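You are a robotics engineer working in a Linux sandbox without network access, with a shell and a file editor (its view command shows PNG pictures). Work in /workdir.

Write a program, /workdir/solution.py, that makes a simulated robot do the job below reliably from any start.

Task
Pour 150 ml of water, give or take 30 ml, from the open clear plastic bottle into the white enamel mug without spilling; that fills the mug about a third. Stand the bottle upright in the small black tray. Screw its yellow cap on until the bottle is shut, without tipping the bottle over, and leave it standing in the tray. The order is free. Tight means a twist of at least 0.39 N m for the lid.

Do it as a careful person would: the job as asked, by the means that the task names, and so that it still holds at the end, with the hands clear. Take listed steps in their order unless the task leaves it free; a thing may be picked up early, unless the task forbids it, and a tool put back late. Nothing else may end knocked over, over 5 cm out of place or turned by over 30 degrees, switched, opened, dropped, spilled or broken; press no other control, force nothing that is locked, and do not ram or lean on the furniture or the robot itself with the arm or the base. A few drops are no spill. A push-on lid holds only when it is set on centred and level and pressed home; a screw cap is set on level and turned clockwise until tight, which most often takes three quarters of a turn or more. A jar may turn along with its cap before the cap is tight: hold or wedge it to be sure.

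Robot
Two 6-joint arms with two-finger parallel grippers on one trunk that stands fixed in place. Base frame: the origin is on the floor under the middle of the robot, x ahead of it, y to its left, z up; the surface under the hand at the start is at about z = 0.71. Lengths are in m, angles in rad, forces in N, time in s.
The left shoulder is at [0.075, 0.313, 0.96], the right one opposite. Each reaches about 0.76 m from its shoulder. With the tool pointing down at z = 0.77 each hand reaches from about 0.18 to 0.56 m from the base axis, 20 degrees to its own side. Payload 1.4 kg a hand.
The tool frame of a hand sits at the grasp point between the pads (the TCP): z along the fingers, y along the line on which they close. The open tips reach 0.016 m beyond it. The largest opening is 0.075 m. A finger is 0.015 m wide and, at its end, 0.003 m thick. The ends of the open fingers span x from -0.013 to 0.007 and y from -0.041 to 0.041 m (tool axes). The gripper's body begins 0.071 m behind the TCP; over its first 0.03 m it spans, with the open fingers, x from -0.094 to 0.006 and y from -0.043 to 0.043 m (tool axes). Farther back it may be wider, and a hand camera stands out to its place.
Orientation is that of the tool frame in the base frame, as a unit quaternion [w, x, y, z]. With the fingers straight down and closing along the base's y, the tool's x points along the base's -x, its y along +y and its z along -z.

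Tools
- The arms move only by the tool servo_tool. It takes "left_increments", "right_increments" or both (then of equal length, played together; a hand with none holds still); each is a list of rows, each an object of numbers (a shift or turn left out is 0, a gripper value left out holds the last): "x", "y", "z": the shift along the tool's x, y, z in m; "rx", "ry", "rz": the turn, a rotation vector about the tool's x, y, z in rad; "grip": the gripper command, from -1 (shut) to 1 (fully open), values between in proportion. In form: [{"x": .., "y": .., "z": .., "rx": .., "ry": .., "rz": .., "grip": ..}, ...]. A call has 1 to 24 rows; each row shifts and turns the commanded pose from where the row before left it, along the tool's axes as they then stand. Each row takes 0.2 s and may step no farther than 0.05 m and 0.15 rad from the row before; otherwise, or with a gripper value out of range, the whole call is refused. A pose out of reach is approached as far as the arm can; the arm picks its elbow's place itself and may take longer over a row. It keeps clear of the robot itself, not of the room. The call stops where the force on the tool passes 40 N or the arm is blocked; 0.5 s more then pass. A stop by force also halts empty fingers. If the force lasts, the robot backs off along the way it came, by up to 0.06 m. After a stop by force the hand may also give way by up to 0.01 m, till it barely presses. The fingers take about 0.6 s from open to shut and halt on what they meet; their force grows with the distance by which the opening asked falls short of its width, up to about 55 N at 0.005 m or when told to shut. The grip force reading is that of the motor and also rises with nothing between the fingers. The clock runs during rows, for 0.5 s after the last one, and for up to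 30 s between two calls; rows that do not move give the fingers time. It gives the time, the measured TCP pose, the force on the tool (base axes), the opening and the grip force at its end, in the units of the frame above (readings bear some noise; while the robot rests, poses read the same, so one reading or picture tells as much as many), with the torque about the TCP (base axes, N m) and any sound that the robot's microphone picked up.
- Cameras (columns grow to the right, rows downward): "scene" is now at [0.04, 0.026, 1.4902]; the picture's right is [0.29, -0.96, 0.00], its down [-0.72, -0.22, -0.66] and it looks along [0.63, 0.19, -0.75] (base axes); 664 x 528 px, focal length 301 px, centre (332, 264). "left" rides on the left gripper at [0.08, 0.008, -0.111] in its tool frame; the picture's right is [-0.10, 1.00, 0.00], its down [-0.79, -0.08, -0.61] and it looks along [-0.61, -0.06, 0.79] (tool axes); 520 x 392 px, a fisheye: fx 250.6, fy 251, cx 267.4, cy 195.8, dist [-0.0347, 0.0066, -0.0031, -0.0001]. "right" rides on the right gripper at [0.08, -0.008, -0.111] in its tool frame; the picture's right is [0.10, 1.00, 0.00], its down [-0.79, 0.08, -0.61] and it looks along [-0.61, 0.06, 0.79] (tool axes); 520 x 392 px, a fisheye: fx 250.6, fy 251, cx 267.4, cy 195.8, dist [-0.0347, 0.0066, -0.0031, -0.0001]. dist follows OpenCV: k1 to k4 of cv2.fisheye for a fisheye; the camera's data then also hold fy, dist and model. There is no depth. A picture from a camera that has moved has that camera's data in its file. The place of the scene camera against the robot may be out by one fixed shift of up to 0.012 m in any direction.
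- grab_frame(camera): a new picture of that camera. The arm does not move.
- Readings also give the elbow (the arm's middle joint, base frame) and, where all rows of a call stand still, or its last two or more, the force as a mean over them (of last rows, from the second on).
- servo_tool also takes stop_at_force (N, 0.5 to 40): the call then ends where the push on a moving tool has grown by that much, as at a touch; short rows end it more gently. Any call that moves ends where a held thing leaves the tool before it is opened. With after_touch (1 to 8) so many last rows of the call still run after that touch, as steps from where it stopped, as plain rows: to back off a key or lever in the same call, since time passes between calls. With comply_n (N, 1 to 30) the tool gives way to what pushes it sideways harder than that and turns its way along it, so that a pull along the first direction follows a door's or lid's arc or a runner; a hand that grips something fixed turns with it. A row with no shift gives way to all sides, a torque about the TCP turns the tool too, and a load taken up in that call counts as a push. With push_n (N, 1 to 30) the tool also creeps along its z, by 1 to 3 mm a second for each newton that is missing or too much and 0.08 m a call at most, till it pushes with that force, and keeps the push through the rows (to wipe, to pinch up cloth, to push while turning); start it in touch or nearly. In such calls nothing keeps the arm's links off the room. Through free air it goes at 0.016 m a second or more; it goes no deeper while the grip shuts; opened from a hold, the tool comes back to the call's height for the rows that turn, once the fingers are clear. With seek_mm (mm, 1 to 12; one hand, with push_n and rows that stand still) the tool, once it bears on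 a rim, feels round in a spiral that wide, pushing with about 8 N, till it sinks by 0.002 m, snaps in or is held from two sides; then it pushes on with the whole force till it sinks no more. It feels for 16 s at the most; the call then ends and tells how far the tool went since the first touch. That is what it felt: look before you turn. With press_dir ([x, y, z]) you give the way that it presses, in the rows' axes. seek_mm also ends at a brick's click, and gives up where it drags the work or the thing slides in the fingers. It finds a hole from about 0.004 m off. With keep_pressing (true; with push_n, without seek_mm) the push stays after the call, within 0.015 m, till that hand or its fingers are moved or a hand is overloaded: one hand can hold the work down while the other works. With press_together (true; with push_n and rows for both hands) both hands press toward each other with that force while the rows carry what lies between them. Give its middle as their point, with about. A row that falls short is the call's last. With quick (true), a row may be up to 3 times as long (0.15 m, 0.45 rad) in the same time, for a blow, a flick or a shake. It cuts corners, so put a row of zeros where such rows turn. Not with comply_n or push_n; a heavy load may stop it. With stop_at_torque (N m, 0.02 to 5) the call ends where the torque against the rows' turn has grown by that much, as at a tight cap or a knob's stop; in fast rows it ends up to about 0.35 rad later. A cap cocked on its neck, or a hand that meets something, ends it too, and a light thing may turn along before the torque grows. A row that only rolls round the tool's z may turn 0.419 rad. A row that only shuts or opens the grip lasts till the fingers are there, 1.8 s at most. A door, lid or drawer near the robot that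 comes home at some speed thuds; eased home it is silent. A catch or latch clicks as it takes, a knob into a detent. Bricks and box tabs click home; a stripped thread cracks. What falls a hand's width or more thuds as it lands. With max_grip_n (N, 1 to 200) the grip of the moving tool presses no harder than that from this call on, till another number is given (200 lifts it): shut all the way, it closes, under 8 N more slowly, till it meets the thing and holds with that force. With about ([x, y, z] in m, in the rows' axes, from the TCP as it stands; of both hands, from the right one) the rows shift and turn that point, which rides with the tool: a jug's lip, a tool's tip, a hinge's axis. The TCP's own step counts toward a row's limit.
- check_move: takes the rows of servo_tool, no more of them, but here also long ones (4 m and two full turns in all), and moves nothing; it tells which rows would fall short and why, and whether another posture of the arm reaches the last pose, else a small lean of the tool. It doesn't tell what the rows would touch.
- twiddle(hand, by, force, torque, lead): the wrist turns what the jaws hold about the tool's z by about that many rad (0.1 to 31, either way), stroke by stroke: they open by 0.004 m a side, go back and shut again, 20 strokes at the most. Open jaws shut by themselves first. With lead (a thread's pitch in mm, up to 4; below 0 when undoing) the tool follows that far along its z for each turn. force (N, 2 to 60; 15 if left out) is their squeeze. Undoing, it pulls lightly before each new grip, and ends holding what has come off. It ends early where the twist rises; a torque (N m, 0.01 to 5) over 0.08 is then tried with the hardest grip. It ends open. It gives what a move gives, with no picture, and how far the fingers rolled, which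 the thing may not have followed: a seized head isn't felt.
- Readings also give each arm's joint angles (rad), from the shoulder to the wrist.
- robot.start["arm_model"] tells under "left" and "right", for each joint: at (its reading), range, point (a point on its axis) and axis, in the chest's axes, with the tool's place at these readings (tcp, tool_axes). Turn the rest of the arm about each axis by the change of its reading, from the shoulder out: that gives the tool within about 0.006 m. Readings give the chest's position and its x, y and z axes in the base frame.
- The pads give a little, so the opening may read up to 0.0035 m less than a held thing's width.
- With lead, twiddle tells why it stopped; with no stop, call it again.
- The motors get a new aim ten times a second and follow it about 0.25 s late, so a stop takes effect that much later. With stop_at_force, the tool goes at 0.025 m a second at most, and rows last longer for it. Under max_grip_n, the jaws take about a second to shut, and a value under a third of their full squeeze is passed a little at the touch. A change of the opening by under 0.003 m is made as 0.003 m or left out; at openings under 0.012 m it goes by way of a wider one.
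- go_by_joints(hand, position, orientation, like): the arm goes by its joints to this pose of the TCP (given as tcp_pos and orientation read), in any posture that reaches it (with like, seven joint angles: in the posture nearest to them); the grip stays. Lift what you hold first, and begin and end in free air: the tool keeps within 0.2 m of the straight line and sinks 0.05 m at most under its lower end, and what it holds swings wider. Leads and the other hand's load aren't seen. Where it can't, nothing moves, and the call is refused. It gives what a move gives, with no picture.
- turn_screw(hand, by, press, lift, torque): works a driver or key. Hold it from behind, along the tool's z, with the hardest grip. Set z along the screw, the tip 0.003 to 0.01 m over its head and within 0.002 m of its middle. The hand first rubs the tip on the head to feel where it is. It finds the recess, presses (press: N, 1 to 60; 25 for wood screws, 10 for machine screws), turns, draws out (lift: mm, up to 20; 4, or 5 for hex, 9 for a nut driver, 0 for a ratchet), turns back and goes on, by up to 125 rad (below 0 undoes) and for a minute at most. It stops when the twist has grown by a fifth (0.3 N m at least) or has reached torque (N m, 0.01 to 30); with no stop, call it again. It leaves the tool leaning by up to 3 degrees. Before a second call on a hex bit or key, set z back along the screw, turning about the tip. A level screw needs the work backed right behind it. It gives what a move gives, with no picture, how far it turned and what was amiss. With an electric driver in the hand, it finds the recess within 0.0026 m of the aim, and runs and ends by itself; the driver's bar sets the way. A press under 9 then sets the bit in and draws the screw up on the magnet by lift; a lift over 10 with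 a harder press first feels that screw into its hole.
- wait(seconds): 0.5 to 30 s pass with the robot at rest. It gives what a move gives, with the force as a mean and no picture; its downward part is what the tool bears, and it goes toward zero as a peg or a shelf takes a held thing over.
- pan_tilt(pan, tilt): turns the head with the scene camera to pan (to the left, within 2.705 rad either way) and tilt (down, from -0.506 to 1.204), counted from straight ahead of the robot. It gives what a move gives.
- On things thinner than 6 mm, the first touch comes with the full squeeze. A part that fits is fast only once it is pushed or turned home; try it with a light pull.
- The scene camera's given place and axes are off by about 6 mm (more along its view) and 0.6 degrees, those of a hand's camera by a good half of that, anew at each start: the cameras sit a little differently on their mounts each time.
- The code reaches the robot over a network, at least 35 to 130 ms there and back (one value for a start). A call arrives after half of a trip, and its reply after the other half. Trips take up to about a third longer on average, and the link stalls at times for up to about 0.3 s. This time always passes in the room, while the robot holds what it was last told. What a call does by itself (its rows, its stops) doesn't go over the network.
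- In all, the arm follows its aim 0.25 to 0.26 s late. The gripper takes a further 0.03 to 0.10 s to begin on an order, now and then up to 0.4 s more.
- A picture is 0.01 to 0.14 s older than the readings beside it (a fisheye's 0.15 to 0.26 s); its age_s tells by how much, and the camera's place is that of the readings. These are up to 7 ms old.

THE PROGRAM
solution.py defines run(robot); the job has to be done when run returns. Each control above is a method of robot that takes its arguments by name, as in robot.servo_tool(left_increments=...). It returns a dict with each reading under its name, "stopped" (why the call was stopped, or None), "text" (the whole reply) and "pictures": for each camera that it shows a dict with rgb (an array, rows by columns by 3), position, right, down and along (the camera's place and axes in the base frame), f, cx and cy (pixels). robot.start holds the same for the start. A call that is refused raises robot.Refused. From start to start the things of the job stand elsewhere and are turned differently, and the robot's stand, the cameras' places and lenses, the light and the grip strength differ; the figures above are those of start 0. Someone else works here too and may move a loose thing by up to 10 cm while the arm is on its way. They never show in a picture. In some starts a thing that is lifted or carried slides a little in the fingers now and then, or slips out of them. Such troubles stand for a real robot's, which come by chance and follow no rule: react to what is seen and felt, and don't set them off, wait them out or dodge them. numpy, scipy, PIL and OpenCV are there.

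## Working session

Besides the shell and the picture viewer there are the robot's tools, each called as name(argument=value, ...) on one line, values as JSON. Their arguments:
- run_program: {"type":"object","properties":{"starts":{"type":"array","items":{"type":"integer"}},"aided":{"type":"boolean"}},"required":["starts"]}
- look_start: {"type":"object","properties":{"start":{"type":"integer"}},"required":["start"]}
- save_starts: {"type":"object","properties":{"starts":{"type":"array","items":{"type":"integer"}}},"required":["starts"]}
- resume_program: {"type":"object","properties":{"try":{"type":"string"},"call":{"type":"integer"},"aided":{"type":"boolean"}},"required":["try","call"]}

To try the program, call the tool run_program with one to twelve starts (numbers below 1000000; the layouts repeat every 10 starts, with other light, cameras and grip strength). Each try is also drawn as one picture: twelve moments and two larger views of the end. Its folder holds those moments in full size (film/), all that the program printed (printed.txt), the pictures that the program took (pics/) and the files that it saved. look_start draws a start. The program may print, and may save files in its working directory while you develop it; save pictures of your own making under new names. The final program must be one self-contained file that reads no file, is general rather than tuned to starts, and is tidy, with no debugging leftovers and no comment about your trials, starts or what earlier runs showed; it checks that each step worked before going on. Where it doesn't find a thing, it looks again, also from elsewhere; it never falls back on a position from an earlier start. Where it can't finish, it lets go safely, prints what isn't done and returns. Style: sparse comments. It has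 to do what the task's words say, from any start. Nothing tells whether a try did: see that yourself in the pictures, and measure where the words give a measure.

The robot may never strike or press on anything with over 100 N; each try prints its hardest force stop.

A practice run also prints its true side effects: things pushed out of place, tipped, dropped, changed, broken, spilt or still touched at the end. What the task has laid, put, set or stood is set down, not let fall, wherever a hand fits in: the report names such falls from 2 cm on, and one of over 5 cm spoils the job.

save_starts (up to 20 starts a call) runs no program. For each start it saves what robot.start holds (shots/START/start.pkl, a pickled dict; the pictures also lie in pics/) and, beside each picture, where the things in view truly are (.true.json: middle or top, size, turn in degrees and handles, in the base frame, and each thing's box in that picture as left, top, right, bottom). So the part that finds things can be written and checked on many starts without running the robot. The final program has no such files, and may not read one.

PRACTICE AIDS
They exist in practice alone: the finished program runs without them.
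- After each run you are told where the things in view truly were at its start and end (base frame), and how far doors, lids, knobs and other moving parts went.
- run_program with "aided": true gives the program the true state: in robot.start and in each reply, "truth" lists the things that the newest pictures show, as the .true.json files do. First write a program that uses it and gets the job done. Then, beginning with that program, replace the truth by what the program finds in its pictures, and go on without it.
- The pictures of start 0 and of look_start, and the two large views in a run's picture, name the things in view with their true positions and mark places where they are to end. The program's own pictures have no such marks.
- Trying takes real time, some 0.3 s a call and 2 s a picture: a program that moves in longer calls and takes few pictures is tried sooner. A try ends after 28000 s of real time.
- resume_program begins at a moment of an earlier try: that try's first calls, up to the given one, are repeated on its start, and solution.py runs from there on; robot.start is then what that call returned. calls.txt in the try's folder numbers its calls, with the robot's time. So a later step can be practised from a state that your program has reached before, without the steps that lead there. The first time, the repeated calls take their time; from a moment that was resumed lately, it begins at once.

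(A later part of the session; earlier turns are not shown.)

```bash
cd /workdir && sed -n 420,900p solution.py
```

```text
    outline, start = outline_at(shape, guess, view.eye, 12)
    middle, limits = apply(guess, pivot * UP), np.r_[np.ones(3) * spread, np.ones(3) * lean]
    wide = np.max(spread) > 15 * np.linalg.norm(middle - view.eye) / view.focal[0]
    blur, tries, count = (2.5, 6000, 64) if wide else (2.0, 1000, 24)
    x = np.c_[random.uniform(-1.2, 1.2, (tries, 3)), np.zeros((tries, 3))] * limits
    x *= np.minimum(np.linspace(0, 2, tries), 1)[:, None]
    pixels, normals = outline.trace(view, displaced(start, middle, x))
    scores = np.sqrt(outline.group_means(np.tanh(outline.contrast(view, pixels, normals, blur))).clip(0)).mean(-1)
    seeds = [0]
    while len(seeds) < count:
        scores = scores - (np.abs(pixels[:, ::4] - pixels[seeds[-1], ::4]).mean((1, 2)) < 1.0 * blur)
        seeds.append(scores.argmax())
    x = x[seeds]
    for keep, reaches in ((12, (8, 5, 3)[not wide:]), (1, (3, 2)), (1, (2, 1.5))):
        x, support = refine(view, shape, guess, middle, x, limits, reaches)
        best = np.argsort(0.01 * (x ** 2 / limits ** 2).sum(-1) - np.sqrt(support).mean(-1))[:keep]
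        x, support = x[best], support[best]
    return displaced(guess, middle, x)[0], support[0]


# Outline, height of its middle, least share of it that has to show.
SHAPES = {'bottle': (bottle_outline, 0.13, 0.36), 'capped bottle': (capped_bottle_outline, 0.13, 0.36),
          'label': (label_outline, 0.09, 0.46), 'held bottle': (squeezed_outline, 0.09, 0.46),
          'ring': (ring_outline, RING_HEIGHT, 0.36), 'capped ring': (capped_ring_outline, RING_HEIGHT, 0.36),
          'mug': (mug_outline, 0.07, 0.37), 'cap': (cap_outline, 0.006, 0.2)}
LABEL_FACE = BOTTLE_RADIUS, (0.07, 0.085, 0.1)
WHITE_FACES = {'bottle': LABEL_FACE, 'capped bottle': LABEL_FACE, 'mug': (MUG_WALL, (0.02, 0.04, 0.06))}


def find(view, name, guess, spread, lean):
    shape, pivot, least_support = SHAPES[name]
    middle = apply(guess, pivot * UP)
    if not view.inside(view.project(middle)):
        return None
    place, support = locate(view, shape, guess, spread, lean, pivot)
    strayed = np.max(np.abs(apply(place, pivot * UP) - middle) / spread)
    return place if support.mean() > least_support + 0.1 * strayed and strayed < 1.6 else None


def bench_spots(view, step):
    spots = grid(np.arange(0.34, 0.88, step), np.arange(-0.45, 0.5, step), [TABLE])
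    return spots[view.inside(view.project(spots), 8)]


def favour(spots, last):
    """Weaker signs will do where the thing was last seen."""
    return 1.0 if last is None else 1.0 + 0.4 * (np.linalg.norm((spots - last[:3, 3])[..., :2], axis=-1) < 0.02)


def scan(view, name, last):
    """Searches all of the bench top that a picture shows."""
    if name == 'tray':
        return scan_for_tray(view, last)
    shape, far, spots, hits = SHAPES[name][0], view.dist is None, bench_spots(view, 0.004), []
    scores = upright_scores(view, shape, spots, 0.9 if far else 1.45) * favour(spots, last)
    if name in WHITE_FACES:
        scores *= np.minimum(paleness(view, spots, *WHITE_FACES[name]) / 1.15, 1) ** 2
    spread, lean = ([0.006, 0.006, 0.0005], 0.003) if far else ([0.012, 0.012, 0.01], 0.04)
    for _ in range(3):
        k = scores.argmax()
        place, support = locate(view, shape, pose(spots[k]), spread, lean)
        hits.append((scores[k], support.mean(), place))
        scores = scores * (np.linalg.norm(spots - spots[k], axis=1) > 0.03)
    score, support, place = max(hits, key=lambda hit: hit[0] * hit[1])
    return pose(place[:3, 3] * [1, 1, 0] + TABLE * UP) if score * support > 0.11 else None


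def scan_for_tray(view, last):
    spots = bench_spots(view, 0.007)
    yaws = np.arange(0, 180, 10) * DEG
    scores = np.array([tray_scores(view, places_at(spots, np.full(len(spots), yaw))) for yaw in yaws]) * favour(spots, last)
    i, k = np.unravel_index(scores.argmax(), scores.shape)
    near = grid(spaced(0.012, 9), spaced(0.012, 9), [0.0], spaced(0.2, 9)) + np.r_[spots[k], yaws[i]]
    fine = tray_scores(view, places_at(near[:, :3], near[:, 3]))
    best = np.average(near, axis=0, weights=np.exp(30 * fine))
    place = pose(best[:3], turn(best[3] * UP))
    return place if scores[i, k] > 0.26 else None


class Gauge:
    """Reads the water in the mug: under water its far wall looks bluer than it did when empty."""
    HEIGHTS = np.arange(MUG_FLOOR - 0.004, 0.07, 0.0005)

    def __init__(self, view, mug):
        self.empty = self.far_wall(view, mug)

    def far_wall(self, view, mug):
        mug = facing(mug, view.eye)
        eye = apply(inverse(mug), view.eye)
        points = MUG_BORE * heading(spaced(1.0, 41, np.pi)) + self.HEIGHTS[:, None, None] * UP
        at_rim = points + (eye - points) * (MUG_HEIGHT - points[..., 2:]) / (eye[2] - points[..., 2:])
        seen = (np.hypot(at_rim[..., 0], at_rim[..., 1]) < MUG_RIM - 0.006) | (at_rim[..., 0] < 0)
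        rgb = view.sample(cv2.GaussianBlur(view.rgb.astype(np.float32), (0, 0), 0.7), view.project(apply(mug, points)))
        return np.ma.array(np.log((rgb[..., 2] + 10) / (rgb[..., 0] + 10)), mask=~seen)

    def read(self, view, mug):
        """The volume in ml; 0 while no waterline shows."""
        change = self.far_wall(view, mug) - self.empty
        rows = change.count(1) >= 6
        heights, profile = self.HEIGHTS[rows], np.ma.median(change[rows], axis=1).filled(0)
        below = np.array([np.median(profile[max(k - 16, 0):k - 3]) for k in range(5, len(profile) - 10)])
        above = np.array([np.median(profile[k + 3:k + 16]) for k in range(5, len(profile) - 10)])
        smooth = -np.gradient(ndimage.gaussian_filter1d(profile, 3, mode='nearest'))[5:-10]
        k = np.argmax(smooth * (below - above).clip(0))
        if below[k] - above[k] < 0.03:
            return 0.0
        return max(0.0, 1e6 * np.pi * MUG_BORE ** 2 * (heights[k + 5] - MUG_FLOOR))


STIFFNESS = np.array([70.0, 70.0, 70.0, 11.0, 10.0, 10.0])
FRICTION_LAG = np.array([3.0, 9.0, 7.5, 7.0, 7.0, 5.0]) * 1e-3


def jacobian(base, q):
    frames = chain(base, q)
    axes = np.array([UP] + [f[:3, k] for f, k in zip(frames, (1, 1, 1, 2, 0))])
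    points = np.array([base] + [f[:3, 3] for f in frames[:5]])
    return np.c_[np.cross(axes, frames[-1][:3, 3] - points), axes].T


def gap(a, b):
    return np.linalg.norm(a[:3, 3] - b[:3, 3]), np.linalg.norm(turn_vector(a[:3, :3].T @ b[:3, :3]))


class Trouble(Exception):
    pass


class Arm:
    """Commands run ahead of the wanted pose by what the soft joints lose to friction and load."""

    def __init__(self, rig, side):
        self.rig, self.side, self.inward = rig, side, -1 if side == 'left' else 1
        shoulder = rig.state['arm_model'][side]['point'][0]
        self.base = self.read_base = np.array(rig.state['chest position']) + [shoulder[0], shoulder[1], 0.0]
        self.zero = np.zeros(6)
        self.aim = self.goal = self.tool
        self.lag, self.bias = np.zeros(6), np.zeros(6)
        self.weight, self.load_point, self.held = 0.0, np.zeros(3), None
        picture = rig.state['pictures'][side]
        self.given_mount = self.mount = inverse(self.tool) @ View(picture).place
        self.mount_support = 0.0
        self.check_mount(picture)

    def read(self, name):
        return self.rig.state[self.side + '_' + name]

    @property
    def tool(self):
        w, x, y, z = self.read('orientation')
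        read = pose(self.read('tcp_pos'), Rotation.from_quat([x, y, z, w]).as_matrix())
        return chain(self.base, joints_for(self.read_base, read)[0] + self.zero)[-1]

    @property
    def opening(self):
        return self.read('gripper_width')

    def align(self, seen, pivot, known, upright=False):
        """Corrects the readings so that a thing, as this hand has it, is at the known point (and upright)."""
        thing, goal = inverse(self.tool) @ seen, inverse(self.tool) @ self.goal
        for _ in range(2 * upright):
            spins = jacobian(self.base, self.joints(self.tool))[3:5, 3:]
            self.zero[3:] += np.linalg.pinv(spins) @ np.cross((self.tool @ thing)[:3, 2], UP)[:2]
        self.goal = self.tool @ goal
        self.shift_base(known - apply(self.tool @ thing, pivot * UP))
        return self.tool @ thing

    def shift_base(self, shift):
        self.base, self.aim, self.goal = self.base + shift, shifted(self.aim, shift), shifted(self.goal, shift)

    def check_mount(self, picture):
        """The open fingertips show how the camera really sits on the hand."""
        if self.mount_support < 0.85 and self.opening > 0.074:
            fingers, support = locate(View(picture, self.given_mount), finger_outline, np.eye(4), 0.008, 0.006)
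            if support.mean() > max(self.mount_support, 0.55):
                self.mount, self.mount_support = inverse(fingers) @ self.given_mount, support.mean()

    def look(self, at_rest=True):
        if at_rest:
            self.rig.call('wait', seconds=0.5)
        picture = self.rig.call('grab_frame', camera=self.side)['pictures'][self.side]
        if at_rest:
            self.check_mount(picture)
        return View(picture, self.tool @ self.mount)

    def see_held(self, view, name, spread, lean):
        """Sees where the held thing now sits; it can only slide along the pads and turn between them."""
        held = find(view.within(self.tool), name, self.held, [spread, 0.002, spread], [0.012, lean, 0.012])
        if held is not None:
            x = unit(np.cross([0, 1, 0], held[:3, 2]))
            self.held = pose(held[:3, 3], np.array([x, np.cross(held[:3, 2], x), held[:3, 2]]).T)
        return held is not None

    def balls(self):
        return arm_balls(self.base, self.tool, self.opening)

    def joints(self, t):
        return joints_for(self.base, t)[0]

    def bearing(self, p):
        return np.arctan2(p[1] - self.base[1], p[0] - self.base[0])

    def sag(self, q):
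        lever = chain(self.base, q)[-1][:3, :3] @ self.load_point
        return jacobian(self.base, q).T @ np.r_[UP, np.cross(lever, UP)] / STIFFNESS

    def strain(self):
        return self.joints(self.aim) + self.zero - self.joints(self.tool) - self.lag

    def borne(self):
        sag = self.sag(self.joints(self.tool))
        return sag @ self.strain() / (sag @ sag)

    def move(self, *poses, speed=0.2, rate=0.6, weight=None, ramp=6.0, track=True, grip=None):
        last = self.tool if track else self.goal
        q = self.joints(last)
        if track:
            self.weight = self.borne() if self.weight else 0.0
            self.bias = self.strain() - self.weight * self.sag(q)
        weight = self.weight if weight is None else weight
        path = []
        for t in poses:
            far, turned = gap(last, t)
            turned = max(turned, *np.abs(self.joints(t) - self.joints(last))[:4])
            count = int(np.ceil(max(far / speed, turned / rate, abs(weight - self.weight) / ramp, 1e-6) / 0.2))
            path += [blend(last, t, (k + 1) / count) for k in range(count)]
            last = t
        rows = []
        for t, load in zip(path, np.linspace(self.weight, weight, len(path) + 1)[1:]):
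            step = self.joints(t) - q
            q = q + step
            self.lag = np.clip(self.lag + 5 * step, -FRICTION_LAG, FRICTION_LAG)
            self.bias = self.bias * np.exp(-np.abs(step).max() / 0.3)
            aim = q - self.zero + self.lag + self.bias + load * self.sag(q)
            rows += self.rows_to(chain(self.base, np.clip(aim, JOINT_LOW + 0.01, JOINT_HIGH - 0.01))[-1])
        self.goal, self.weight = last, weight
        if grip is not None:
            rows[0]['grip'] = grip
        self.play(rows)

    def rows_to(self, t):
        far, turned = gap(self.aim, t)
        count, start, rows = int(max(far / 0.049, turned / 0.149)) + 1, self.aim, []
        for k in range(count):
            ahead = blend(start, t, (k + 1) / count)
            step = inverse(self.aim) @ ahead
            rows.append(dict(zip(('x', 'y', 'z', 'rx', 'ry', 'rz'), np.r_[step[:3, 3], turn_vector(step[:3, :3])].tolist())))
            self.aim = ahead
        return rows

    def play(self, rows, **options):
        for i in range(0, len(rows), 24):
            reply = self.rig.call('servo_tool', **{self.side + '_increments': rows[i:i + 24]}, **options)
            stop = reply['stopped'] or ''
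            if stop or 'out of reach' in reply['text']:
                self.weight *= 'left the tool' not in stop
                q = self.joints(self.tool)
                self.lag, self.bias = np.clip(-self.weight * self.sag(q), -FRICTION_LAG, FRICTION_LAG), np.zeros(6)
                self.goal, self.aim = self.tool, chain(self.base, q - self.zero + self.lag + self.weight * self.sag(q))[-1]
                if stop or 'x' in rows[i]:
                    raise Trouble(f'the {self.side} arm {stop or "cannot get there"}')

    def settle(self, t, within=0.0015, tries=3):
        for _ in range(tries):
            far, turned = gap(self.tool, t)
            if far + 0.05 * turned < within:
                break
            self.move(t, speed=0.05)

    def relax(self, **options):
        self.move(pose(self.tool[:3, 3], self.goal[:3, :3]), weight=0.0, track=False, **options)

    def grip(self, value, **options):
        self.play([{'grip': value}], **options)


FINGER_BALLS = np.array([
    (0.002, 0.001, 0.012, 0.005), (0.0, 0.004, -0.006, 0.007), (-0.02, 0.004, -0.006, 0.006),
    (-0.004, 0.009, -0.028, 0.01), (-0.03, 0.009, -0.026, 0.01), (-0.052, 0.009, -0.032, 0.008),
    (-0.002, 0.02, -0.051, 0.01), (-0.03, 0.02, -0.051, 0.01), (-0.058, 0.02, -0.051, 0.01), (-0.087, 0.02, -0.051, 0.011)])
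PALM_BALLS = np.array([(x, y, -0.067, 0.018) for x in (-0.012, -0.044, -0.076) for y in (-0.03, 0, 0.03)]
                      + [(-0.044, 0, z, 0.033) for z in (-0.105, -0.135, -0.165, -0.19)])
CAMERA_BALLS = np.array([(0.01, 0, -0.125, 0.01), (0.045, 0, -0.122, 0.01), (0.083, 0, -0.119, 0.016)])
TRUNK_CORNER, TIPPING_MARGIN = (0.095, -0.06), 0.015
SOLIDS = {'bottle': ((0.033, 0.15), (0.025, 0.17), (0.017, 0.213)), 'mug': ((0.045, 0.08), (0.052, 0.07)), 'cap': ((0.016, 0.013),)}


def placed(t, balls):
    return np.c_[apply(t, balls[:, :3]), balls[:, 3]]


def hand_balls(opening):
    finger = FINGER_BALLS + [0, opening / 2, 0, 0]
    return np.r_[finger, finger * [1, -1, 1, 1], PALM_BALLS]


def arm_balls(base, t, opening):
    frames = chain(base, joints_for(base, t)[0])
    motor = placed(frames[2], np.array([(WRIST, 0, 0.055, 0.034), (WRIST, 0, 0.09, 0.034)]))
    forearm = np.c_[np.linspace(frames[1][:3, 3], frames[2][:3, 3], 7), np.full(7, 0.045)]
    return np.r_[placed(t, np.r_[hand_balls(opening), CAMERA_BALLS]), motor, forearm]


def bottle_balls(place):
    heights = np.linspace(0.02, 0.2, 8)
    return placed(place, np.c_[np.outer(heights, UP), np.interp(heights, [0.14, 0.19], [0.035, 0.017])])


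def gap_between(a, b):
    return np.min(np.linalg.norm(a[:, None, :3] - b[:, :3], axis=-1) - a[:, 3:] - b[:, 3])


def gap_to(balls, name, place):
    p = apply(inverse(place), balls[:, :3])
    if name == 'tray':
        beyond = [np.c_[np.abs(p[:, :2]) - TRAY_HALF, p[:, 2] - TRAY_HEIGHT]]
    else:
        beyond = [np.c_[np.hypot(p[:, 0], p[:, 1]) - radius, p[:, 2] - top] for radius, top in SOLIDS[name]]
    return min(np.min(np.linalg.norm(np.maximum(d, 0), axis=1) + np.minimum(d.max(1), 0) - balls[:, 3]) for d in beyond)


def sight_gap(eye, points, balls):
    """How wide the lines of sight from eye to points pass by the balls."""
    lines, centres = points - eye, balls[:, :3] - eye
    along = np.clip(lines @ centres.T / (lines ** 2).sum(-1, keepdims=True), 0, 1)
    return np.min(np.linalg.norm(along[..., None] * lines[..., None, :] - centres, axis=-1) - balls[:, 3], axis=(-1, -2))


GRIP_HEIGHT, LIP_RADIUS, CARRY_HEIGHT, CAP_OPENING = 0.108, 0.0125, 0.10, 0.045
HOOK_SHORT, HOOK_LEAN = 0.005, 0.07
GRIP_ON_BOTTLE = pose([0.004, 0, GRIP_HEIGHT], tool_axes(0, 12 * DEG))


def before_bottle(bottle, yaw, back, up):
    return shifted(headed(bottle, yaw) @ GRIP_ON_BOTTLE, up * UP - back * heading(yaw))


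def grip_on_cap(pitch):
    axes = tool_axes(0, pitch)
    return pose(0.0025 * UP - axes @ [0.007, 0, 0.016], axes)


def over_neck(bottle, yaw, height, ahead=0.0, lean=0.0):
    """The cap's pose above the bottle; leaning lowers the side toward the hand."""
    return headed(bottle, yaw) @ pose([ahead, 0, height], turn([0, -lean, 0]))


def headed(place, yaw):
    y = unit(np.cross(place[:3, 2], heading(yaw)))
    return pose(place[:3, 3], np.array([np.cross(y, place[:3, 2]), y, place[:3, 2]]).T)


def yaw_of(t):
    return np.arctan2(-t[0, 1], t[1, 1])


def pouring(mug, yaw, side, tilt):
    """The bottle's pose at this tilt, with its lip over the mug from well before any water comes."""
    toward = heading(yaw + side * np.pi / 2)
    axes = turn(tilt * np.cross(UP, toward)) @ turn(yaw * UP)
    short = 0.012 + 0.105 * max(0.0, np.sin(50 * DEG) - np.sin(tilt))
    height = max(MUG_HEIGHT + 0.07, CARRY_HEIGHT + BOTTLE_HEIGHT * np.cos(tilt) + 0.02 * np.sin(tilt))
    return pose(mug + height * UP - short * toward - axes @ [0, side * LIP_RADIUS, BOTTLE_HEIGHT], axes)


class Planner:
    """Chooses poses by their ease: the least room (m) left to things, to the arm's limits and to its strength."""

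    def __init__(self):
        self.things = {}

    def room(self, arm, t, opening, skip=(), floor=TABLE, others=None):
        balls = arm_balls(arm.base, t, opening)
        body = balls[2 * len(FINGER_BALLS):]
        gaps = [gap_to(balls, name, place) - TIPPING_MARGIN * (name == 'bottle') for name, place in self.things.items() if name not in skip]
        to_trunk = np.min(np.max(balls[:, [0, 2]] - arm.base[[0, 2]] - TRUNK_CORNER, axis=1) - balls[:, 3])
        return min(*gaps, to_trunk, np.min(body[:, 2] - body[:, 3]) - floor, np.inf if others is None else gap_between(balls, others) - 0.01)

    def ease(self, arm, poses, opening=0.075, weight=0.0, **surroundings):
        least = 0.03
        for t in poses:
            q, margin = joints_for(arm.base, t)
            least = min(least, 2 * margin - 0.01)
            if least < -0.02:
                break
            droop = weight and weight * np.linalg.norm(jacobian(arm.base, q)[:3] @ arm.sag(q))
            least = min(least, 2.5 * (0.056 - droop), self.room(arm, t, opening, **surroundings))
        return least

    def bottle_grip(self, arm, bottle, weight, offsets=np.linspace(-0.7, 0.7, 15)):
        plans = []
        for offset in offsets:
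            yaw = arm.bearing(bottle[:3, 3]) + offset
            way = [before_bottle(bottle, yaw, back, up) for back, up in ((0, 0), (0.045, 0), (0.08, 0.01), (0.11, 0.06))]
            lifted = before_bottle(bottle, yaw, 0, 0.05)
            ease = min(self.ease(arm, way, skip=('bottle',)), self.ease(arm, [lifted], weight=weight, skip=('bottle',)))
            plans.append((ease - 0.005 * abs(offset), yaw))
        return max(plans)

    def pour(self, arm, weight):
        mug, plans = self.things['mug'][:3, 3], []
        for offset in np.linspace(-0.2, 1.0, 13):
            yaw = arm.bearing(mug) - arm.inward * offset
            way = [pouring(mug, yaw, arm.inward, tilt * DEG) @ GRIP_ON_BOTTLE for tilt in (0, 40, 70, 85, 97)]
            plans.append((self.ease(arm, way, 0.06, weight, skip=('bottle',)) - 0.004 * abs(offset - 0.5), yaw))
        return max(plans)

    def cap_grip(self, arm, skip=()):
        cap, neck, plans = self.things['cap'][:3, 3], self.things['tray'][:3, 3] + 0.23 * UP, []
        for pitch in np.arange(37, 59, 3) * DEG:
            turning = pose(neck, turn((arm.bearing(neck) + 0.35) * UP)) @ grip_on_cap(pitch)
            reach = 2 * joints_for(arm.base, turning)[1]
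            for offset in np.linspace(-1.0, 1.0, 21):
                yaw = arm.bearing(cap) + offset
                grip = pose(cap, turn(yaw * UP)) @ grip_on_cap(pitch)
                ease = self.ease(arm, [grip @ pose([0, 0, -back]) for back in (0, 0.04, 0.08, 0.12)], CAP_OPENING, skip=('cap', *skip))
                plans.append((min(ease, reach) - 0.004 * abs(offset) - 0.02 * abs(pitch - 52 * DEG), yaw, pitch))
        return max(plans)

    def screwing(self, holder, capper):
        bottle, plans = self.things['bottle'], []
        ring = apply(bottle, circle(RING_RADIUS, RING_HEIGHT, 8))
        for offset in np.linspace(-0.6, 0.6, 9):
            ease, hold_yaw = self.bottle_grip(holder, bottle, 0, [offset])
            holding = arm_balls(holder.base, before_bottle(bottle, hold_yaw, 0, 0), 0.06)
            others = holding[np.hypot(*(holding[:, :2] - bottle[:2, 3]).T) > 0.06]
            for middle, stroke in grid(np.linspace(-0.6, 0.6, 9), [40 * DEG, 60 * DEG]):
                yaws = capper.bearing(bottle[:3, 3]) + middle - spaced(stroke / 2, 3)
                caps = [over_neck(bottle, yaws[0], 0.21, -HOOK_SHORT, HOOK_LEAN)] + [over_neck(bottle, yaw, 0.21) for yaw in yaws]
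                way = [cap @ inverse(capper.held) for cap in caps]
                sight = sight_gap((way[0] @ capper.mount)[:3, 3], ring, holding)
                both = min(ease, self.ease(capper, way, CAP_OPENING, skip=('bottle',), others=others), 2 * sight + 0.014)
                plans.append((both - 0.004 * (abs(offset) + abs(middle)) + 0.02 * stroke, hold_yaw, yaws[0], stroke))
        return max(plans)

    def viewpoint(self, arm, points, others, screens, slope, skip=()):
        """A pose from which the hand's camera sees all points, looking down on the first at about this slope."""
        random, count = np.random.default_rng(1), 40000
        bearing = arm.bearing(points[0])
        away, down = bearing + random.uniform(-0.6, 0.6, count), slope + random.uniform(-0.1, 0.1, count)
        distance = random.uniform(0.18, 0.5, count)
        eyes = points[0] + distance[:, None] * (np.outer(np.sin(down), UP) - np.cos(down)[:, None] * heading(away))
        angles = random.uniform([bearing - 1.0, 0.0, -1.9], [bearing + 1.0, 1.4, 1.9], (count, 3))
        axes = Rotation.from_euler('ZYX', angles).as_matrix() @ LEVEL_TOOL
        lens = arm.mount[:3, 3]
        local = (points - eyes[:, None]) @ axes + lens
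        rays = unit(local - lens) @ arm.mount[:3, :3]
        good = np.flatnonzero(((rays[..., 2] > 0.68) & (rays[..., 1] > -0.57) & (rays[..., 1] < 0.15)).all(1))
        merits = -0.2 * distance - 0.04 * np.abs(down - slope) + 0.02 * rays[..., 2].min(1)
        clear = sight_gap(lens, local[good], hand_balls(0.075))
        merits[good] += np.minimum(clear, 0.02)
        good = good[clear > 0.006]
        best = (-np.inf, arm.tool)
        for k in good[np.argsort(-merits[good])]:
            if merits[k] + 0.03 < best[0]:
                break
            t = pose(eyes[k] - axes[k] @ lens, axes[k])
            if joints_for(arm.base, t)[1] > 0.008:
                ease = min(self.ease(arm, [t], floor=TABLE + 0.15, skip=skip), self.ease(arm, [t], others=others, skip=skip) * 2 - 0.03,
                           sight_gap(eyes[k], points[:1], screens))
                best = max(best, (merits[k] + ease, t), key=lambda plan: plan[0])
        return best[1]

    def view_of_mug(self, watcher, arm, yaw):
        mug = self.things['mug']
        bottles = [pouring(mug[:3, 3], yaw, arm.inward, tilt * DEG) for tilt in (0, 40, 65, 85)]
        moving = [np.r_[arm_balls(arm.base, b @ GRIP_ON_BOTTLE, 0.06), bottle_balls(b)] for b in bottles]
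        points = apply(mug, np.r_[[0.07 * UP, 0 * UP], circle(0.045, MUG_HEIGHT, 6)])
        return self.viewpoint(watcher, points, np.concatenate(moving), moving[-1], 43 * DEG, ('bottle',))

    def route(self, arm, t, opening, **surroundings):
        """Tool poses along the freest of some ways that rise at the start and sink at the end."""
        def lack(p, floor):
            wanted = min(0.035, *(room + 0.15 * gap(p, end)[0] for end, room in ends))
            return wanted - self.room(arm, p, opening, floor=floor, **surroundings)

        ends = [(p, self.room(arm, p, opening, **surroundings)) for p in (arm.tool, t)]
        start, end = arm.joints(arm.tool), arm.joints(t)
        best = (np.inf, [t])
        for lifts in sorted(grid(*[np.arange(5) * 0.17] * 2).tolist(), key=sum):
            raised = [np.clip(q + lift * np.array([0, -1, 0, 1, 0, 0]), JOINT_LOW + 0.06, JOINT_HIGH - 0.06) for q, lift in zip((start, end), lifts)]
```

```bash
cd /workdir && sed -n 900,1210p solution.py
```

```text
            raised = [np.clip(q + lift * np.array([0, -1, 0, 1, 0, 0]), JOINT_LOW + 0.06, JOINT_HIGH - 0.06) for q, lift in zip((start, end), lifts)]
            knots = [start, *raised, end]
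            legs = [[chain(arm.base, q)[-1] for q in np.linspace(a, b, int(np.abs(b - a).max() / 0.07) + 2)[1:]] for a, b in zip(knots, knots[1:])]
            floors = TABLE, TABLE + 0.15 * (gap(legs[1][0], legs[1][-1])[0] > 0.1), TABLE
            worst = max(lack(p, floor) for leg, floor in zip(legs, floors) for p in leg)
            if worst < best[0] - 0.002:
                best = worst, sum(legs, [])
            if worst < 0.004:
                break
        return best[1]


WANTED_ML, AFTER_RUN_ML, TIGHT = 150.0, 7.0, 0.5
BOTTLE_GRIP, CAP_GRIP, CAP_OPEN = 30, 40, CAP_OPENING / 0.0375 - 1
FULL_WEIGHT, RING_RANGE_BIAS, SUNK = 4.8, 0.002, BOTTLE_HEIGHT - 0.0035
ML_PER_DEGREE = ((50, 64, 68, 72, 76, 80, 84, 92, 98), (2.0, 3.0, 4.5, 7.5, 13.0, 19.0, 23.0, 20.0, 10.0))


class Rig(Planner):
    """The robot, what its hands hold and where the things are."""

    def __init__(self, robot):
        super().__init__()
        self.robot, self.state = robot, dict(robot.start)
        self.arms = Arm(self, 'left'), Arm(self, 'right')
        self.holder = self.capper = None
        self.cap_on, self.doubted = False, set()

    def call(self, name, **arguments):
        reply = getattr(self.robot, name)(**arguments)
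        self.state.update(reply)
        return reply

    def other(self, arm):
        return self.arms[arm is self.arms[0]]

    def obstacles(self, arm):
        other = self.other(arm)
        return np.r_[other.balls(), bottle_balls(other.tool @ other.held)] if other is self.holder else other.balls()

    def travel(self, arm, t, grip=None):
        skip = ('bottle',) * bool(self.holder and self.holder.weight) + ('cap',) * bool(self.capper or self.cap_on)
        opening = arm.opening if grip is None else 0.0375 * (grip + 1)
        arm.move(*self.route(arm, t, opening, skip=skip, others=self.obstacles(arm)), speed=0.24, rate=0.72, grip=grip)

    def park(self, arm):
        home = pose([0.33, -0.4 * arm.inward, 1.02], tool_axes(0, 50 * DEG))
        if gap(arm.tool, home)[0] > 0.05:
            self.travel(arm, home, grip=None if arm is self.capper else 1)

    def withdraw(self, arm, grip=1):
        """Opens the hand and draws it straight back."""
        arm.relax()
        arm.grip(grip)
        arm.held, arm.load_point = None, np.zeros(3)
        self.holder, self.capper = (None if a is arm else a for a in (self.holder, self.capper))
        arm.move(arm.tool @ pose([0, 0, -0.06]), speed=0.08)
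        arm.move(shifted(arm.goal, 0.05 * (UP - heading(yaw_of(arm.goal)))))

    def shape(self, name):
        return 'capped ' + name if self.cap_on and name in ('bottle', 'ring') else name

    def survey(self, *names):
        """Finds things with the head's camera, and with the hands' cameras if it can't."""
        missing = list(names)
        for arm in self.arms:
            if arm is not self.holder:
                self.park(arm)
        for view in self.overviews():
            for name in list(missing):
                place = scan(view.without(self.screens(name, view.eye)), self.shape(name), self.things.get(name))
                if place is not None:
                    self.things[name] = place
                    missing.remove(name)
            if not missing:
                break
        else:
            raise Trouble('cannot find the ' + ' or the '.join(missing))
        if 'bottle' in names and self.in_tray():
            self.things['bottle'] = shifted(self.things['bottle'], TRAY_FLOOR * UP)

    def screens(self, name, eye):
        """Balls round what may hide this thing or be taken for it."""
        balls = [ball for arm in self.arms for ball in arm.balls() if np.linalg.norm(ball[:3] - eye) > 0.3]
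        if name == 'cap':
            balls += [np.r_[apply(self.things[other], height * UP), radius]
                      for other, height, radius in (('bottle', RING_HEIGHT, 0.028), ('mug', 0.04, 0.04)) if other in self.things]
        elif name != 'bottle' and 'bottle' in self.things:
            balls += list(bottle_balls(self.things['bottle']))
        return np.array(balls)

    def head_view(self):
        return View(self.call('grab_frame', camera='scene')['pictures']['scene'])

    def overviews(self):
        for pan, tilt in ((0.05, 0.9), (-0.1, 1.0)):
            self.call('pan_tilt', pan=pan, tilt=tilt)
            yield self.head_view()
        for spread in (0.45, 0.0, 0.85):
            for arm in self.arms:
                if arm is not self.holder:
                    yaw = arm.inward * spread
                    self.travel(arm, pose(arm.base + 0.44 * heading(yaw) + 0.06 * UP, tool_axes(yaw, 62 * DEG)))
                    view = arm.look()
                    self.park(arm)
                    yield view

    def in_tray(self):
        offset = apply(inverse(self.things['tray']), self.things['bottle'][:3, 3])[:2]
        return (np.abs(offset) < np.array(TRAY_HALF) - BOTTLE_RADIUS + 0.012).all()

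    def see(self, arm, name, guess, spread, lean):
        place = find(arm.look(), self.shape(name), guess, spread, lean)
        if place is None:
            raise Trouble(f'the {arm.side} camera does not see the {name} where it should be')
        return place

    def align(self, arm, name, spread):
        """Makes the arm's readings agree with where the thing is known to stand."""
        known, pivot = self.things[name], SHAPES[name][1]
        try:
            seen = self.see(arm, name, known, spread, 0.06)
            seen = arm.align(seen, pivot, apply(known, pivot * UP), upright=name == 'bottle')
            if np.hypot(*(arm.base - arm.read_base)[:2]) > 0.04 and name not in self.doubted:
                self.doubted.add(name)
                raise Trouble(f'the {name} seems to have been moved')
        except Trouble:
            arm.shift_base(arm.read_base - arm.base)
            raise
        return seen


class Carrying(Rig):
    """Takes the bottle up, carries it and stands it in the tray."""
    bottle_weight, taken_from = FULL_WEIGHT, None

    def look_round(self, *more):
        if self.holder:
            self.hold_aside()
            self.survey('tray', 'mug', *more)
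            self.sight_neck(0.04)
        else:
            self.survey('bottle', 'tray', 'mug', *more)

    def grip_bottle(self, arm, yaw):
        def stand_off(back, up):
            return before_bottle(bottle, yaw, back, up)

        bottle = self.things['bottle']
        self.travel(arm, max((stand_off(back, 0.06) for back in (0.16, 0.135, 0.11)), key=lambda t: min(self.ease(arm, [t]), 0.015)), grip=1)
        self.align(arm, 'bottle', 0.04)
        try:
            arm.move(stand_off(0.075, 0.01), speed=0.12)
            self.align(arm, 'bottle', 0.015)
            arm.move(stand_off(0.045, 0), speed=0.06)
            arm.settle(arm.goal)
            arm.move(stand_off(0, 0), speed=0.05)
            for _ in range(2):
                bottle = headed(self.see(arm, 'label', bottle, 0.008, 0.015), yaw)
                far, turned = gap(arm.tool, stand_off(0, 0))
                if far < 0.003 and turned < 0.04:
                    break
                arm.settle(stand_off(0, 0))
            arm.grip(-1, max_grip_n=BOTTLE_GRIP)
            if not 0.053 < arm.opening < 0.068:
                raise Trouble('the fingers did not close on the bottle')
        except Trouble:
            self.withdraw(arm)
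            raise
        arm.held = inverse(arm.tool) @ bottle
        arm.held[1, 3] -= apply(arm.held, GRIP_HEIGHT * UP)[1]
        arm.load_point = apply(arm.held, 0.075 * UP)
        self.holder, self.taken_from = arm, self.things['bottle']

    def measure_bottle(self, view):
        """Gives how far the bottle has slid in the fingers."""
        arm = self.holder
        if arm.opening < 0.05:
            raise Trouble('the bottle has left the fingers')
        if not any(arm.see_held(view, 'held bottle', spread, 0.08) for spread in (0.012, 0.025)):
            return np.inf
        arm.load_point = apply(arm.held, 0.075 * UP)
        return gap(inverse(arm.held), GRIP_ON_BOTTLE)[0]

    def lift_bottle(self):
        arm = self.holder
        try:
            arm.move(arm.tool, weight=0.85 * self.bottle_weight, ramp=3.0)
            arm.move(shifted(arm.goal, 0.03 * UP), speed=0.06, track=False)
            if self.measure_bottle(arm.look()) > 0.012:
                raise Trouble('the bottle slid in the fingers')
        except Trouble:
            self.set_down(self.taken_from[2, 3])
            raise
        inward = -heading(arm.bearing(arm.goal[:3, 3]))
        arm.move(shifted(arm.tool, 0.02 * UP), speed=0.06)
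        rise = TABLE + CARRY_HEIGHT - (arm.goal @ arm.held)[2, 3]
        arm.move(shifted(arm.goal, rise * UP), shifted(arm.goal, rise * UP + 0.03 * inward), speed=0.1)
        self.bottle_weight = arm.borne()

    def set_down(self, floor, within=np.inf):
        arm = self.holder
        if arm.weight:
            arm.move(shifted(arm.tool, min(0.0, floor - (arm.tool @ arm.held)[2, 3]) * UP), speed=0.02)
            if (arm.tool @ arm.held)[2, 3] > floor + within:
                self.measure_bottle(arm.look())
            if (arm.tool @ arm.held)[2, 3] > floor + within:
                arm.move(shifted(arm.goal, 0.06 * UP), speed=0.05, track=False)
                arm.shift_base(arm.read_base - arm.base)
                raise Trouble('the bottle meets something above the floor of the tray')
            arm.relax(ramp=2.0)
            arm.relax()
        self.things['bottle'] = pose((arm.tool @ arm.held)[:3, 3] * [1, 1, 0] + floor * UP)
        self.withdraw(arm)

    def carry(self, *places, **options):
        arm = self.holder
        arm.move(*[place @ inverse(arm.held) for place in places], **options)

    def carry_upright(self, foot, yaw, lean=0.0):
        arm = self.holder
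        now = arm.tool @ arm.held
        here = pose(now[:3, 3], turn(yaw_of(now) * UP))
        there, rise = pose(foot, turn(yaw * UP) @ turn([0, lean, 0])), foot[2] - now[2, 3]
        if gap(now, there)[0] > 0.015:
            self.carry(*[shifted(here, rise * UP)] * int(rise > 0.015), there, speed=0.12, rate=0.5)

    def hold_aside(self):
        """Holds the bottle out of the way, leaning so that the head's camera sees its neck."""
        arm = self.holder
        self.park(self.other(arm))
        self.carry_upright(arm.base * [1, 1, 0] + 0.42 * heading(0.2 * arm.inward) + (TABLE + 0.13) * UP, 0.4 * arm.inward, -0.15)
        self.measure_bottle(arm.look())
        self.things['bottle'] = arm.tool @ arm.held

    def sight_neck(self, spread):
        """Makes the holding arm's readings agree with the head's camera."""
        arm = self.holder
        felt = arm.tool @ arm.held
        ring = find(self.head_view(), self.shape('ring'), felt, [spread, spread, 0.001], 0.01)
        if ring is not None:
            arm.align(felt, RING_HEIGHT, apply(ring, RING_HEIGHT * UP))

    def stand_bottle(self):
        """Sets the held bottle down in the tray, guided by the head's camera."""
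        arm = self.holder
        self.look_round()
        tray = shifted(self.things['tray'], TRAY_FLOOR * UP)
        yaw = self.bottle_grip(arm, tray, self.bottle_weight)[1]
        self.carry_upright(tray[:3, 3] + CARRY_HEIGHT * UP, yaw)
        self.measure_bottle(arm.look())
        self.sight_neck(0.02)
        for height, speed in ((0.05, 0.06), (0.01, 0.03)):
            self.carry(pose(tray[:3, 3] + height * UP, turn(yaw * UP)), speed=speed)
        self.set_down(tray[2, 3], 0.016)

    def take_bottle(self, arm):
        if self.holder is self.other(arm):
            self.stand_bottle()
            self.look_round()
        if not self.holder:
            self.grip_bottle(arm, self.bottle_grip(arm, self.things['bottle'], self.bottle_weight)[1])
            self.lift_bottle()

    def put_bottle_in_tray(self):
        for _ in range(3):
            if self.holder:
                self.stand_bottle()
            self.look_round()
            if self.in_tray():
                return
            free = [arm for arm in self.arms if arm is not self.capper]
            self.take_bottle(max(free, key=lambda arm: self.bottle_grip(arm, self.things['bottle'], self.bottle_weight)))
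        raise Trouble('the bottle does not stay in the tray')


class Pouring(Carrying):
    """One hand tilts the bottle by small steps while the other hand's camera watches the level in the mug."""
    gauge, volume, tilt, flowing_at = None, 0.0, 0.0, 0.0

    def fill_mug(self):
        self.look_round()
        grips = {arm: 0.03 if arm is self.holder else self.bottle_grip(arm, self.things['bottle'], self.bottle_weight)[0] for arm in self.arms}
        pours = {arm: self.pour(arm, self.bottle_weight)[0] - 0.01 * (arm in self.doubted) for arm in self.arms}
        arm = max(self.arms, key=lambda a: max(min(grips[a], pours[a]), pours[a] - 0.012))
        if grips[arm] < min(0.008, grips[self.other(arm)]):
            self.take_bottle(self.other(arm))
        self.take_bottle(arm)
        watcher, yaw = self.other(arm), self.pour(arm, self.bottle_weight)[1]
        self.park(watcher)
        self.carry_upright(pouring(self.things['mug'][:3, 3], yaw, arm.inward, 0)[:3, 3], yaw)
        if self.measure_bottle(arm.look()) > 0.015:
            self.stand_bottle()
            raise Trouble('the bottle has slid too far to pour')
        self.travel(watcher, self.view_of_mug(watcher, arm, yaw))
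        self.pour_water(arm, watcher, yaw)
        if self.volume < WANTED_ML - 16:
            raise Trouble('there is too little water in the mug')

    def pour_water(self, arm, watcher, yaw):
        def tilt_to(tilt, **options):
            tilts = np.linspace(self.tilt, tilt, int(abs(tilt - self.tilt) / 8) + 2)[1:]
            self.tilt = tilt
            self.carry(*[pouring(mug[:3, 3], yaw, arm.inward, t * DEG) for t in tilts], **options)

        def watch(at_rest=True):
            view = watcher.look(at_rest)
            still = find(view, 'mug', watched, 0.008, 0.02)
            if still is None or gap(still, headed(watched, yaw_of(still)))[0] > 0.012:
                raise Trouble('the mug is no longer where it was')
            return view, still
```

```bash
cd /workdir && sed -n 1210,1500p solution.py
```

```text
            return view, still

        mug = self.things['mug']
        watched = self.see(watcher, 'mug', mug, 0.04, 0.06)
        try:
            seen = None
            for tilt in (46, 56):
                tilt_to(tilt, speed=0.1, rate=0.4)
                view = arm.look()
                self.measure_bottle(view)
                seen = find(view, 'mug', mug, 0.04 if seen is None else 0.015, 0.06)
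                if seen is not None:
                    mug = turned_about(seen, apply(arm.tool @ arm.held, BOTTLE_HEIGHT * UP), np.cross(seen[:3, 2], UP))
            if seen is None:
                raise Trouble('cannot see the mug beside the bottle')
            reach = joints_for(arm.base, pouring(mug[:3, 3], yaw, arm.inward, 85 * DEG) @ inverse(arm.held))[1]
            if reach < 0.007 and arm not in self.doubted:
                self.doubted.add(arm)
                raise Trouble(f'the mug is rather far for the {arm.side} arm')
            self.gauge = self.gauge or Gauge(*watch())
            self.meter(tilt_to, watch)
            tilt_to(self.tilt - 12, speed=0.1, rate=0.5)
            self.volume = self.gauge.read(*watch()) or self.volume
        finally:
            tilt_to(0, speed=0.12, rate=0.4)
        self.bottle_weight = arm.borne()

    def meter(self, tilt_to, watch):
        arm, loads, rise, seen = self.holder, [], 0.0, 0.0
        if self.volume:
            tilt_to(max(self.tilt, self.flowing_at - 5), speed=0.05, rate=0.3)
        while self.volume + 1.2 * rise + AFTER_RUN_ML < WANTED_ML and self.tilt < 100:
            step = np.clip(0.2 * (WANTED_ML + 5 - self.volume) - 0.5 * rise, 2.0, 12.0)
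            astray = gap(arm.tool, arm.goal)[0] > 0.007
            tilt_to(self.tilt + min(5.0, step / np.interp(self.tilt, *ML_PER_DEGREE)), speed=0.05, rate=0.3, track=astray)
            loads.append(arm.borne())
            if len(loads) % 4 == 0:
                self.measure_bottle(arm.look(False))
            last, seen_before, seen = self.volume, seen, self.gauge.read(*watch(False))
            lost = 102 * (np.mean(loads[:8]) - np.mean(loads[-6:]))
            if seen and (seen > last - 20 or seen_before and abs(seen - seen_before) < 20):
                self.volume = seen
            elif last > 40 or lost > 130:
                self.volume = max(last + step, 110 * (lost > 130))
            rise = np.clip(self.volume - last, 0, 15)
            self.flowing_at = self.tilt


class Capping(Carrying):
    """One hand holds the bottle in the tray while the other sets the cap on and screws it down."""
    screwed, cap_grasp, screwer, neck = 0.0, None, None, None

    def fetch_cap(self):
        self.look_round('cap')
        standing, self.things['bottle'] = self.things['bottle'], shifted(self.things['tray'], TRAY_FLOOR * UP)
        plans = [(self.cap_grip(arm, ('bottle',) * aside)[0] - aside * (0.002 if self.holder is self.other(arm) else 0.008), k, aside)
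                 for k, arm in enumerate(self.arms) for aside in (False, True)]
        _, k, aside = max(plans)
        arm, self.things['bottle'] = self.arms[k], standing
        if not aside or self.holder is not self.other(arm):
            self.put_bottle_in_tray()
            if aside:
                self.take_bottle(self.other(arm))
            self.look_round('cap')
        self.pick_cap(arm, ('bottle',) * aside)

    def pick_cap(self, arm, skip):
        def stand_off(back):
            return pose(cap[:3, 3], turn(yaw * UP)) @ grip_on_cap(pitch) @ pose([0, 0, -back])

        cap = self.things['cap']
        for spread in (0.04, 0.02):
            ease, yaw, pitch = self.cap_grip(arm, skip)
            self.travel(arm, shifted(stand_off(0.12), 0.02 * UP), grip=CAP_OPEN)
            self.align(arm, 'cap', spread)
        arm.held = self.cap_grasp = inverse(grip_on_cap(pitch))
        try:
            for back, spread in ((0.04, 0.012), (0.015, 0.006)):
                arm.move(stand_off(back), speed=0.08)
                seen = find(arm.look(), 'cap', pose(cap[:3, 3]), spread, 0.04)
                cap = cap if seen is None else seen
            arm.move(stand_off(0), speed=0.03)
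            self.pinch_cap(arm, arm.goal)
            arm.move(arm.tool @ pose([0, 0, -0.025]), speed=0.05)
            if not self.measure_cap(arm, arm.look(), 0.012, 0.08) or gap(arm.held, self.cap_grasp)[0] > 0.006:
                arm.move(arm.goal @ pose([0, 0, 0.025]), speed=0.03)
                raise Trouble('the cap does not sit well in the fingers')
        except Trouble:
            self.withdraw(arm, CAP_OPEN)
            raise
        self.capper = self.screwer = arm
        arm.move(arm.goal @ pose([0, 0, -0.095]), speed=0.1)

    def pinch_cap(self, arm, t):
        arm.settle(t, 0.0035, 5)
        if gap(arm.tool, t)[0] > 0.006:
            raise Trouble('the fingers do not get to the cap')
        arm.grip(-1, max_grip_n=CAP_GRIP)
        if not 0.026 < arm.opening < 0.035:
            raise Trouble('the fingers did not close on the cap')

    def measure_cap(self, arm, view, spread, lean):
        if arm.opening < 0.026:
            raise Trouble('the cap has left the fingers')
        seen = arm.see_held(view, 'cap', spread, lean)
        return seen

    def put_cap_down(self):
        arm = self.capper
        spots = self.things['cap'][:3, 3] + grid([0, -0.04], [0, -0.05, 0.05], [0])
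        poses = [pose(spot, turn((arm.bearing(spot) + offset) * UP)) @ inverse(arm.held) for spot in spots for offset in spaced(1.0, 11)]
        t = max(poses, key=lambda t: self.ease(arm, [t, t @ pose([0, 0, -0.1])], CAP_OPENING, skip=('cap',), others=self.obstacles(arm)))
        self.travel(arm, shifted(t @ pose([0, 0, -0.08]), 0.02 * UP))
        arm.move(shifted(t, 0.02 * UP), speed=0.08)
        arm.move(shifted(t, -0.012 * UP), speed=0.03)
        self.withdraw(arm, CAP_OPEN)

    def close_bottle(self):
        if not self.capper and not self.cap_on:
            self.fetch_cap()
        self.put_bottle_in_tray()
        arm, holder, bottle = self.screwer, self.other(self.screwer), self.things['bottle']
        arm.held = arm.held if self.capper else self.cap_grasp
        ease, hold_yaw, yaw, stroke = self.screwing(holder, arm)
        stand_off = shifted(headed(bottle, yaw), 0.255 * UP - 0.11 * heading(yaw)) @ inverse(arm.held)
        self.travel(arm, stand_off, grip=None if self.capper else CAP_OPEN)
        self.align(arm, 'bottle', 0.04)
        arm.move(stand_off, speed=0.1)
        self.align(arm, 'bottle', 0.012)
        if self.capper and not self.measure_cap(arm, arm.look(), 0.012, 0.15):
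            self.put_cap_down()
            raise Trouble('the cap has slid in the fingers')
        self.grip_bottle(holder, hold_yaw)
        try:
            if self.cap_on:
                self.neck = bottle
                arm.move(self.on_neck(yaw) @ pose([0, 0, -0.045]), speed=0.08)
                self.sight_ring(arm, 0.012)
                arm.move(self.on_neck(yaw), speed=0.04)
                self.grip_on_neck(arm, yaw)
            else:
                self.seat_cap(arm, bottle, yaw)
            self.tighten(arm, yaw, stroke)
        finally:
            if self.cap_on:
                self.withdraw(arm, CAP_OPEN)
            else:
                arm.move(turned_about(shifted(arm.tool, 0.025 * UP), bottle[:3, 3], 0.3 * UP), stand_off, speed=0.06, weight=0.0)
            self.park(arm)
            self.withdraw(holder)
            self.park(holder)

    def seat_cap(self, arm, bottle, yaw):
        """Sets the cap down short of the neck, near side low, and slides it on until it hooks the neck and sinks."""
        def over(height, ahead=0.0, lean=0.0, turned=0.0):
            return over_neck(bottle, yaw + turned, height, ahead, lean) @ inverse(arm.held)

        def miss():
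            view = arm.look()
            self.measure_cap(arm, view, 0.002, 0.015)
            ring = find(view, 'ring', bottle, 0.009, 0.01)
            if ring is None:
                raise Trouble('cannot see the cap over the neck')
            offset = apply(ring, RING_HEIGHT * UP) - RING_RANGE_BIAS * heading(yaw) - (arm.tool @ arm.held)[:3, 3]
            return offset * [1, 1, 0], RING_HEIGHT - offset[2]

        arm.move(over(0.24), speed=0.08)
        offset, height = miss()
        bottle, trim = pose((arm.tool @ arm.held)[:3, 3] + offset - height * UP), 0.003 * UP
        for short in HOOK_SHORT * np.array([1, 1.6, 0.6, 2.2, 1]):
            for _ in range(4):
                arm.bias = np.zeros(6)
                arm.move(shifted(over(0.232, -short, HOOK_LEAN, 0.25), trim), speed=0.06, weight=0.0, track=False)
                arm.move(shifted(over(0.22, -short, HOOK_LEAN), trim), speed=0.03, rate=0.4, track=False)
                offset, height = miss()
                offset -= short * heading(yaw)
                if height < SUNK or (np.abs(offset @ turn(yaw * UP))[:2] < (0.002, 0.001)).all():
                    break
                trim = trim + 0.9 * offset - 0.7 * (height - 0.22) * UP
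            for place, weight in ((over(0.207, -short, HOOK_LEAN), 0.0), (over(0.207, 0.0, HOOK_LEAN), -1.5),
                                  (over(0.207, 0.009, HOOK_LEAN), -1.5), (over(0.206, 0.007), -2.5)):
                arm.move(shifted(place, trim), speed=0.015, rate=0.2, weight=weight, track=False)
            if miss()[1] < SUNK:
                self.cap_on, self.screwed = True, 0.0
                self.neck = bottle = pose((arm.tool @ arm.held)[:3, 3] - CAP_SEAT * UP)
                arm.move(over(CAP_SEAT), speed=0.03, track=False)
                return
            arm.move(shifted(over(0.232), trim), speed=0.04, weight=0.0, track=False)
        raise Trouble('the cap does not go onto the neck')

    def on_neck(self, yaw):
        return shifted(headed(self.neck, yaw), (CAP_SEAT - 0.001) * UP) @ inverse(self.cap_grasp)

    def sight_ring(self, arm, spread):
        ring = find(arm.look(), 'ring', self.neck, spread, 0.02)
        if ring is not None:
            self.neck = pose(apply(ring, RING_HEIGHT * UP) - RING_HEIGHT * UP)

    def grip_on_neck(self, arm, yaw):
        self.sight_ring(arm, 0.007)
        arm.held = self.cap_grasp
        self.pinch_cap(arm, self.on_neck(yaw))
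        arm.move(arm.tool, weight=-1.0, track=False)

    def twist_cap(self, arm, angle, **options):
        end, centre = arm.goal, (arm.goal @ arm.held)[:3, 3]
        arm.move(*[turned_about(end, centre, a * UP) for a in np.linspace(0, angle, int(abs(angle) / 0.18) + 2)[1:]], track=False, **options)

    def regrip_cap(self, arm, yaw):
        arm.move(arm.tool, weight=0.0, track=False)
        arm.grip(CAP_OPEN)
        yaws = np.linspace(yaw_of(arm.goal), yaw, 8)[1:]
        arm.bias = np.zeros(6)
        arm.move(*[self.on_neck(a) for a in yaws], rate=0.7, track=False)
        self.grip_on_neck(arm, yaw)

    def tighten(self, arm, yaw, stroke):
        running = []
        while self.screwed < 4 * np.pi:
            turned, twist = yaw - yaw_of(arm.goal), arm.read('wrist_torque')[2]
            excess = twist - min(np.median(running) if len(running) > 2 else np.inf, 0.2)
            if excess > TIGHT and self.screwed > 2.2:
                return
            if excess > TIGHT:
                self.take_cap_off(arm, yaw, stroke)
                raise Trouble('the cap went on crooked')
            if excess < 0.1 and turned > 0.1:
                running.append(twist)
            step = 0.175 if excess < 0.12 else 0.06
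            if turned + step > stroke + (0.02 if excess < 0.12 else 0.2):
                self.regrip_cap(arm, yaw)
            self.twist_cap(arm, -step, rate=0.45)
            self.screwed += step
        raise Trouble('the cap does not get tight')

    def take_cap_off(self, arm, yaw, stroke):
        while True:
            turned = yaw - yaw_of(arm.goal)
            self.twist_cap(arm, turned, rate=0.45, weight=0.0)
            self.screwed -= turned
            if self.screwed < -0.5:
                break
            self.regrip_cap(arm, yaw - stroke)
        self.cap_on, self.capper = False, arm


class Job(Pouring, Capping):
    def attempt(self, step, tries=10):
        for _ in range(tries):
            try:
                self.let_go_of_lost_things()
                step()
                return True
            except (Trouble, self.robot.Refused) as trouble:
                print(f'Trouble: {trouble}.')
        return False

    def let_go_of_lost_things(self):
        if self.capper and self.capper.opening < 0.026:
            self.withdraw(self.capper, CAP_OPEN)
        if self.holder and (self.holder.opening < 0.05 or not self.holder.weight):
            self.withdraw(self.holder)

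    def free_hands(self):
        if self.holder and not self.attempt(self.stand_bottle, 2):
            self.carry_upright(self.taken_from[:3, 3] + CARRY_HEIGHT * UP, self.holder.bearing(self.taken_from[:3, 3]))
            self.set_down(self.taken_from[2, 3])
        if self.capper:
            self.put_cap_down()
        for arm in self.arms:
            self.park(arm)


def run(robot):
    job = Job(robot)
    steps = (('pour the water', job.fill_mug), ('screw the cap on', job.close_bottle),
             ('stand the bottle in the tray', job.put_bottle_in_tray))
    for k, (_, step) in enumerate(steps):
        if not job.attempt(step):
            job.attempt(job.free_hands, 2)
            print('Not done: ' + '; '.join(name for name, _ in steps[k:]) + '.')
            return
    print(f'Done: about {job.volume:.0f} ml are in the mug and the shut bottle stands in the tray.')
```

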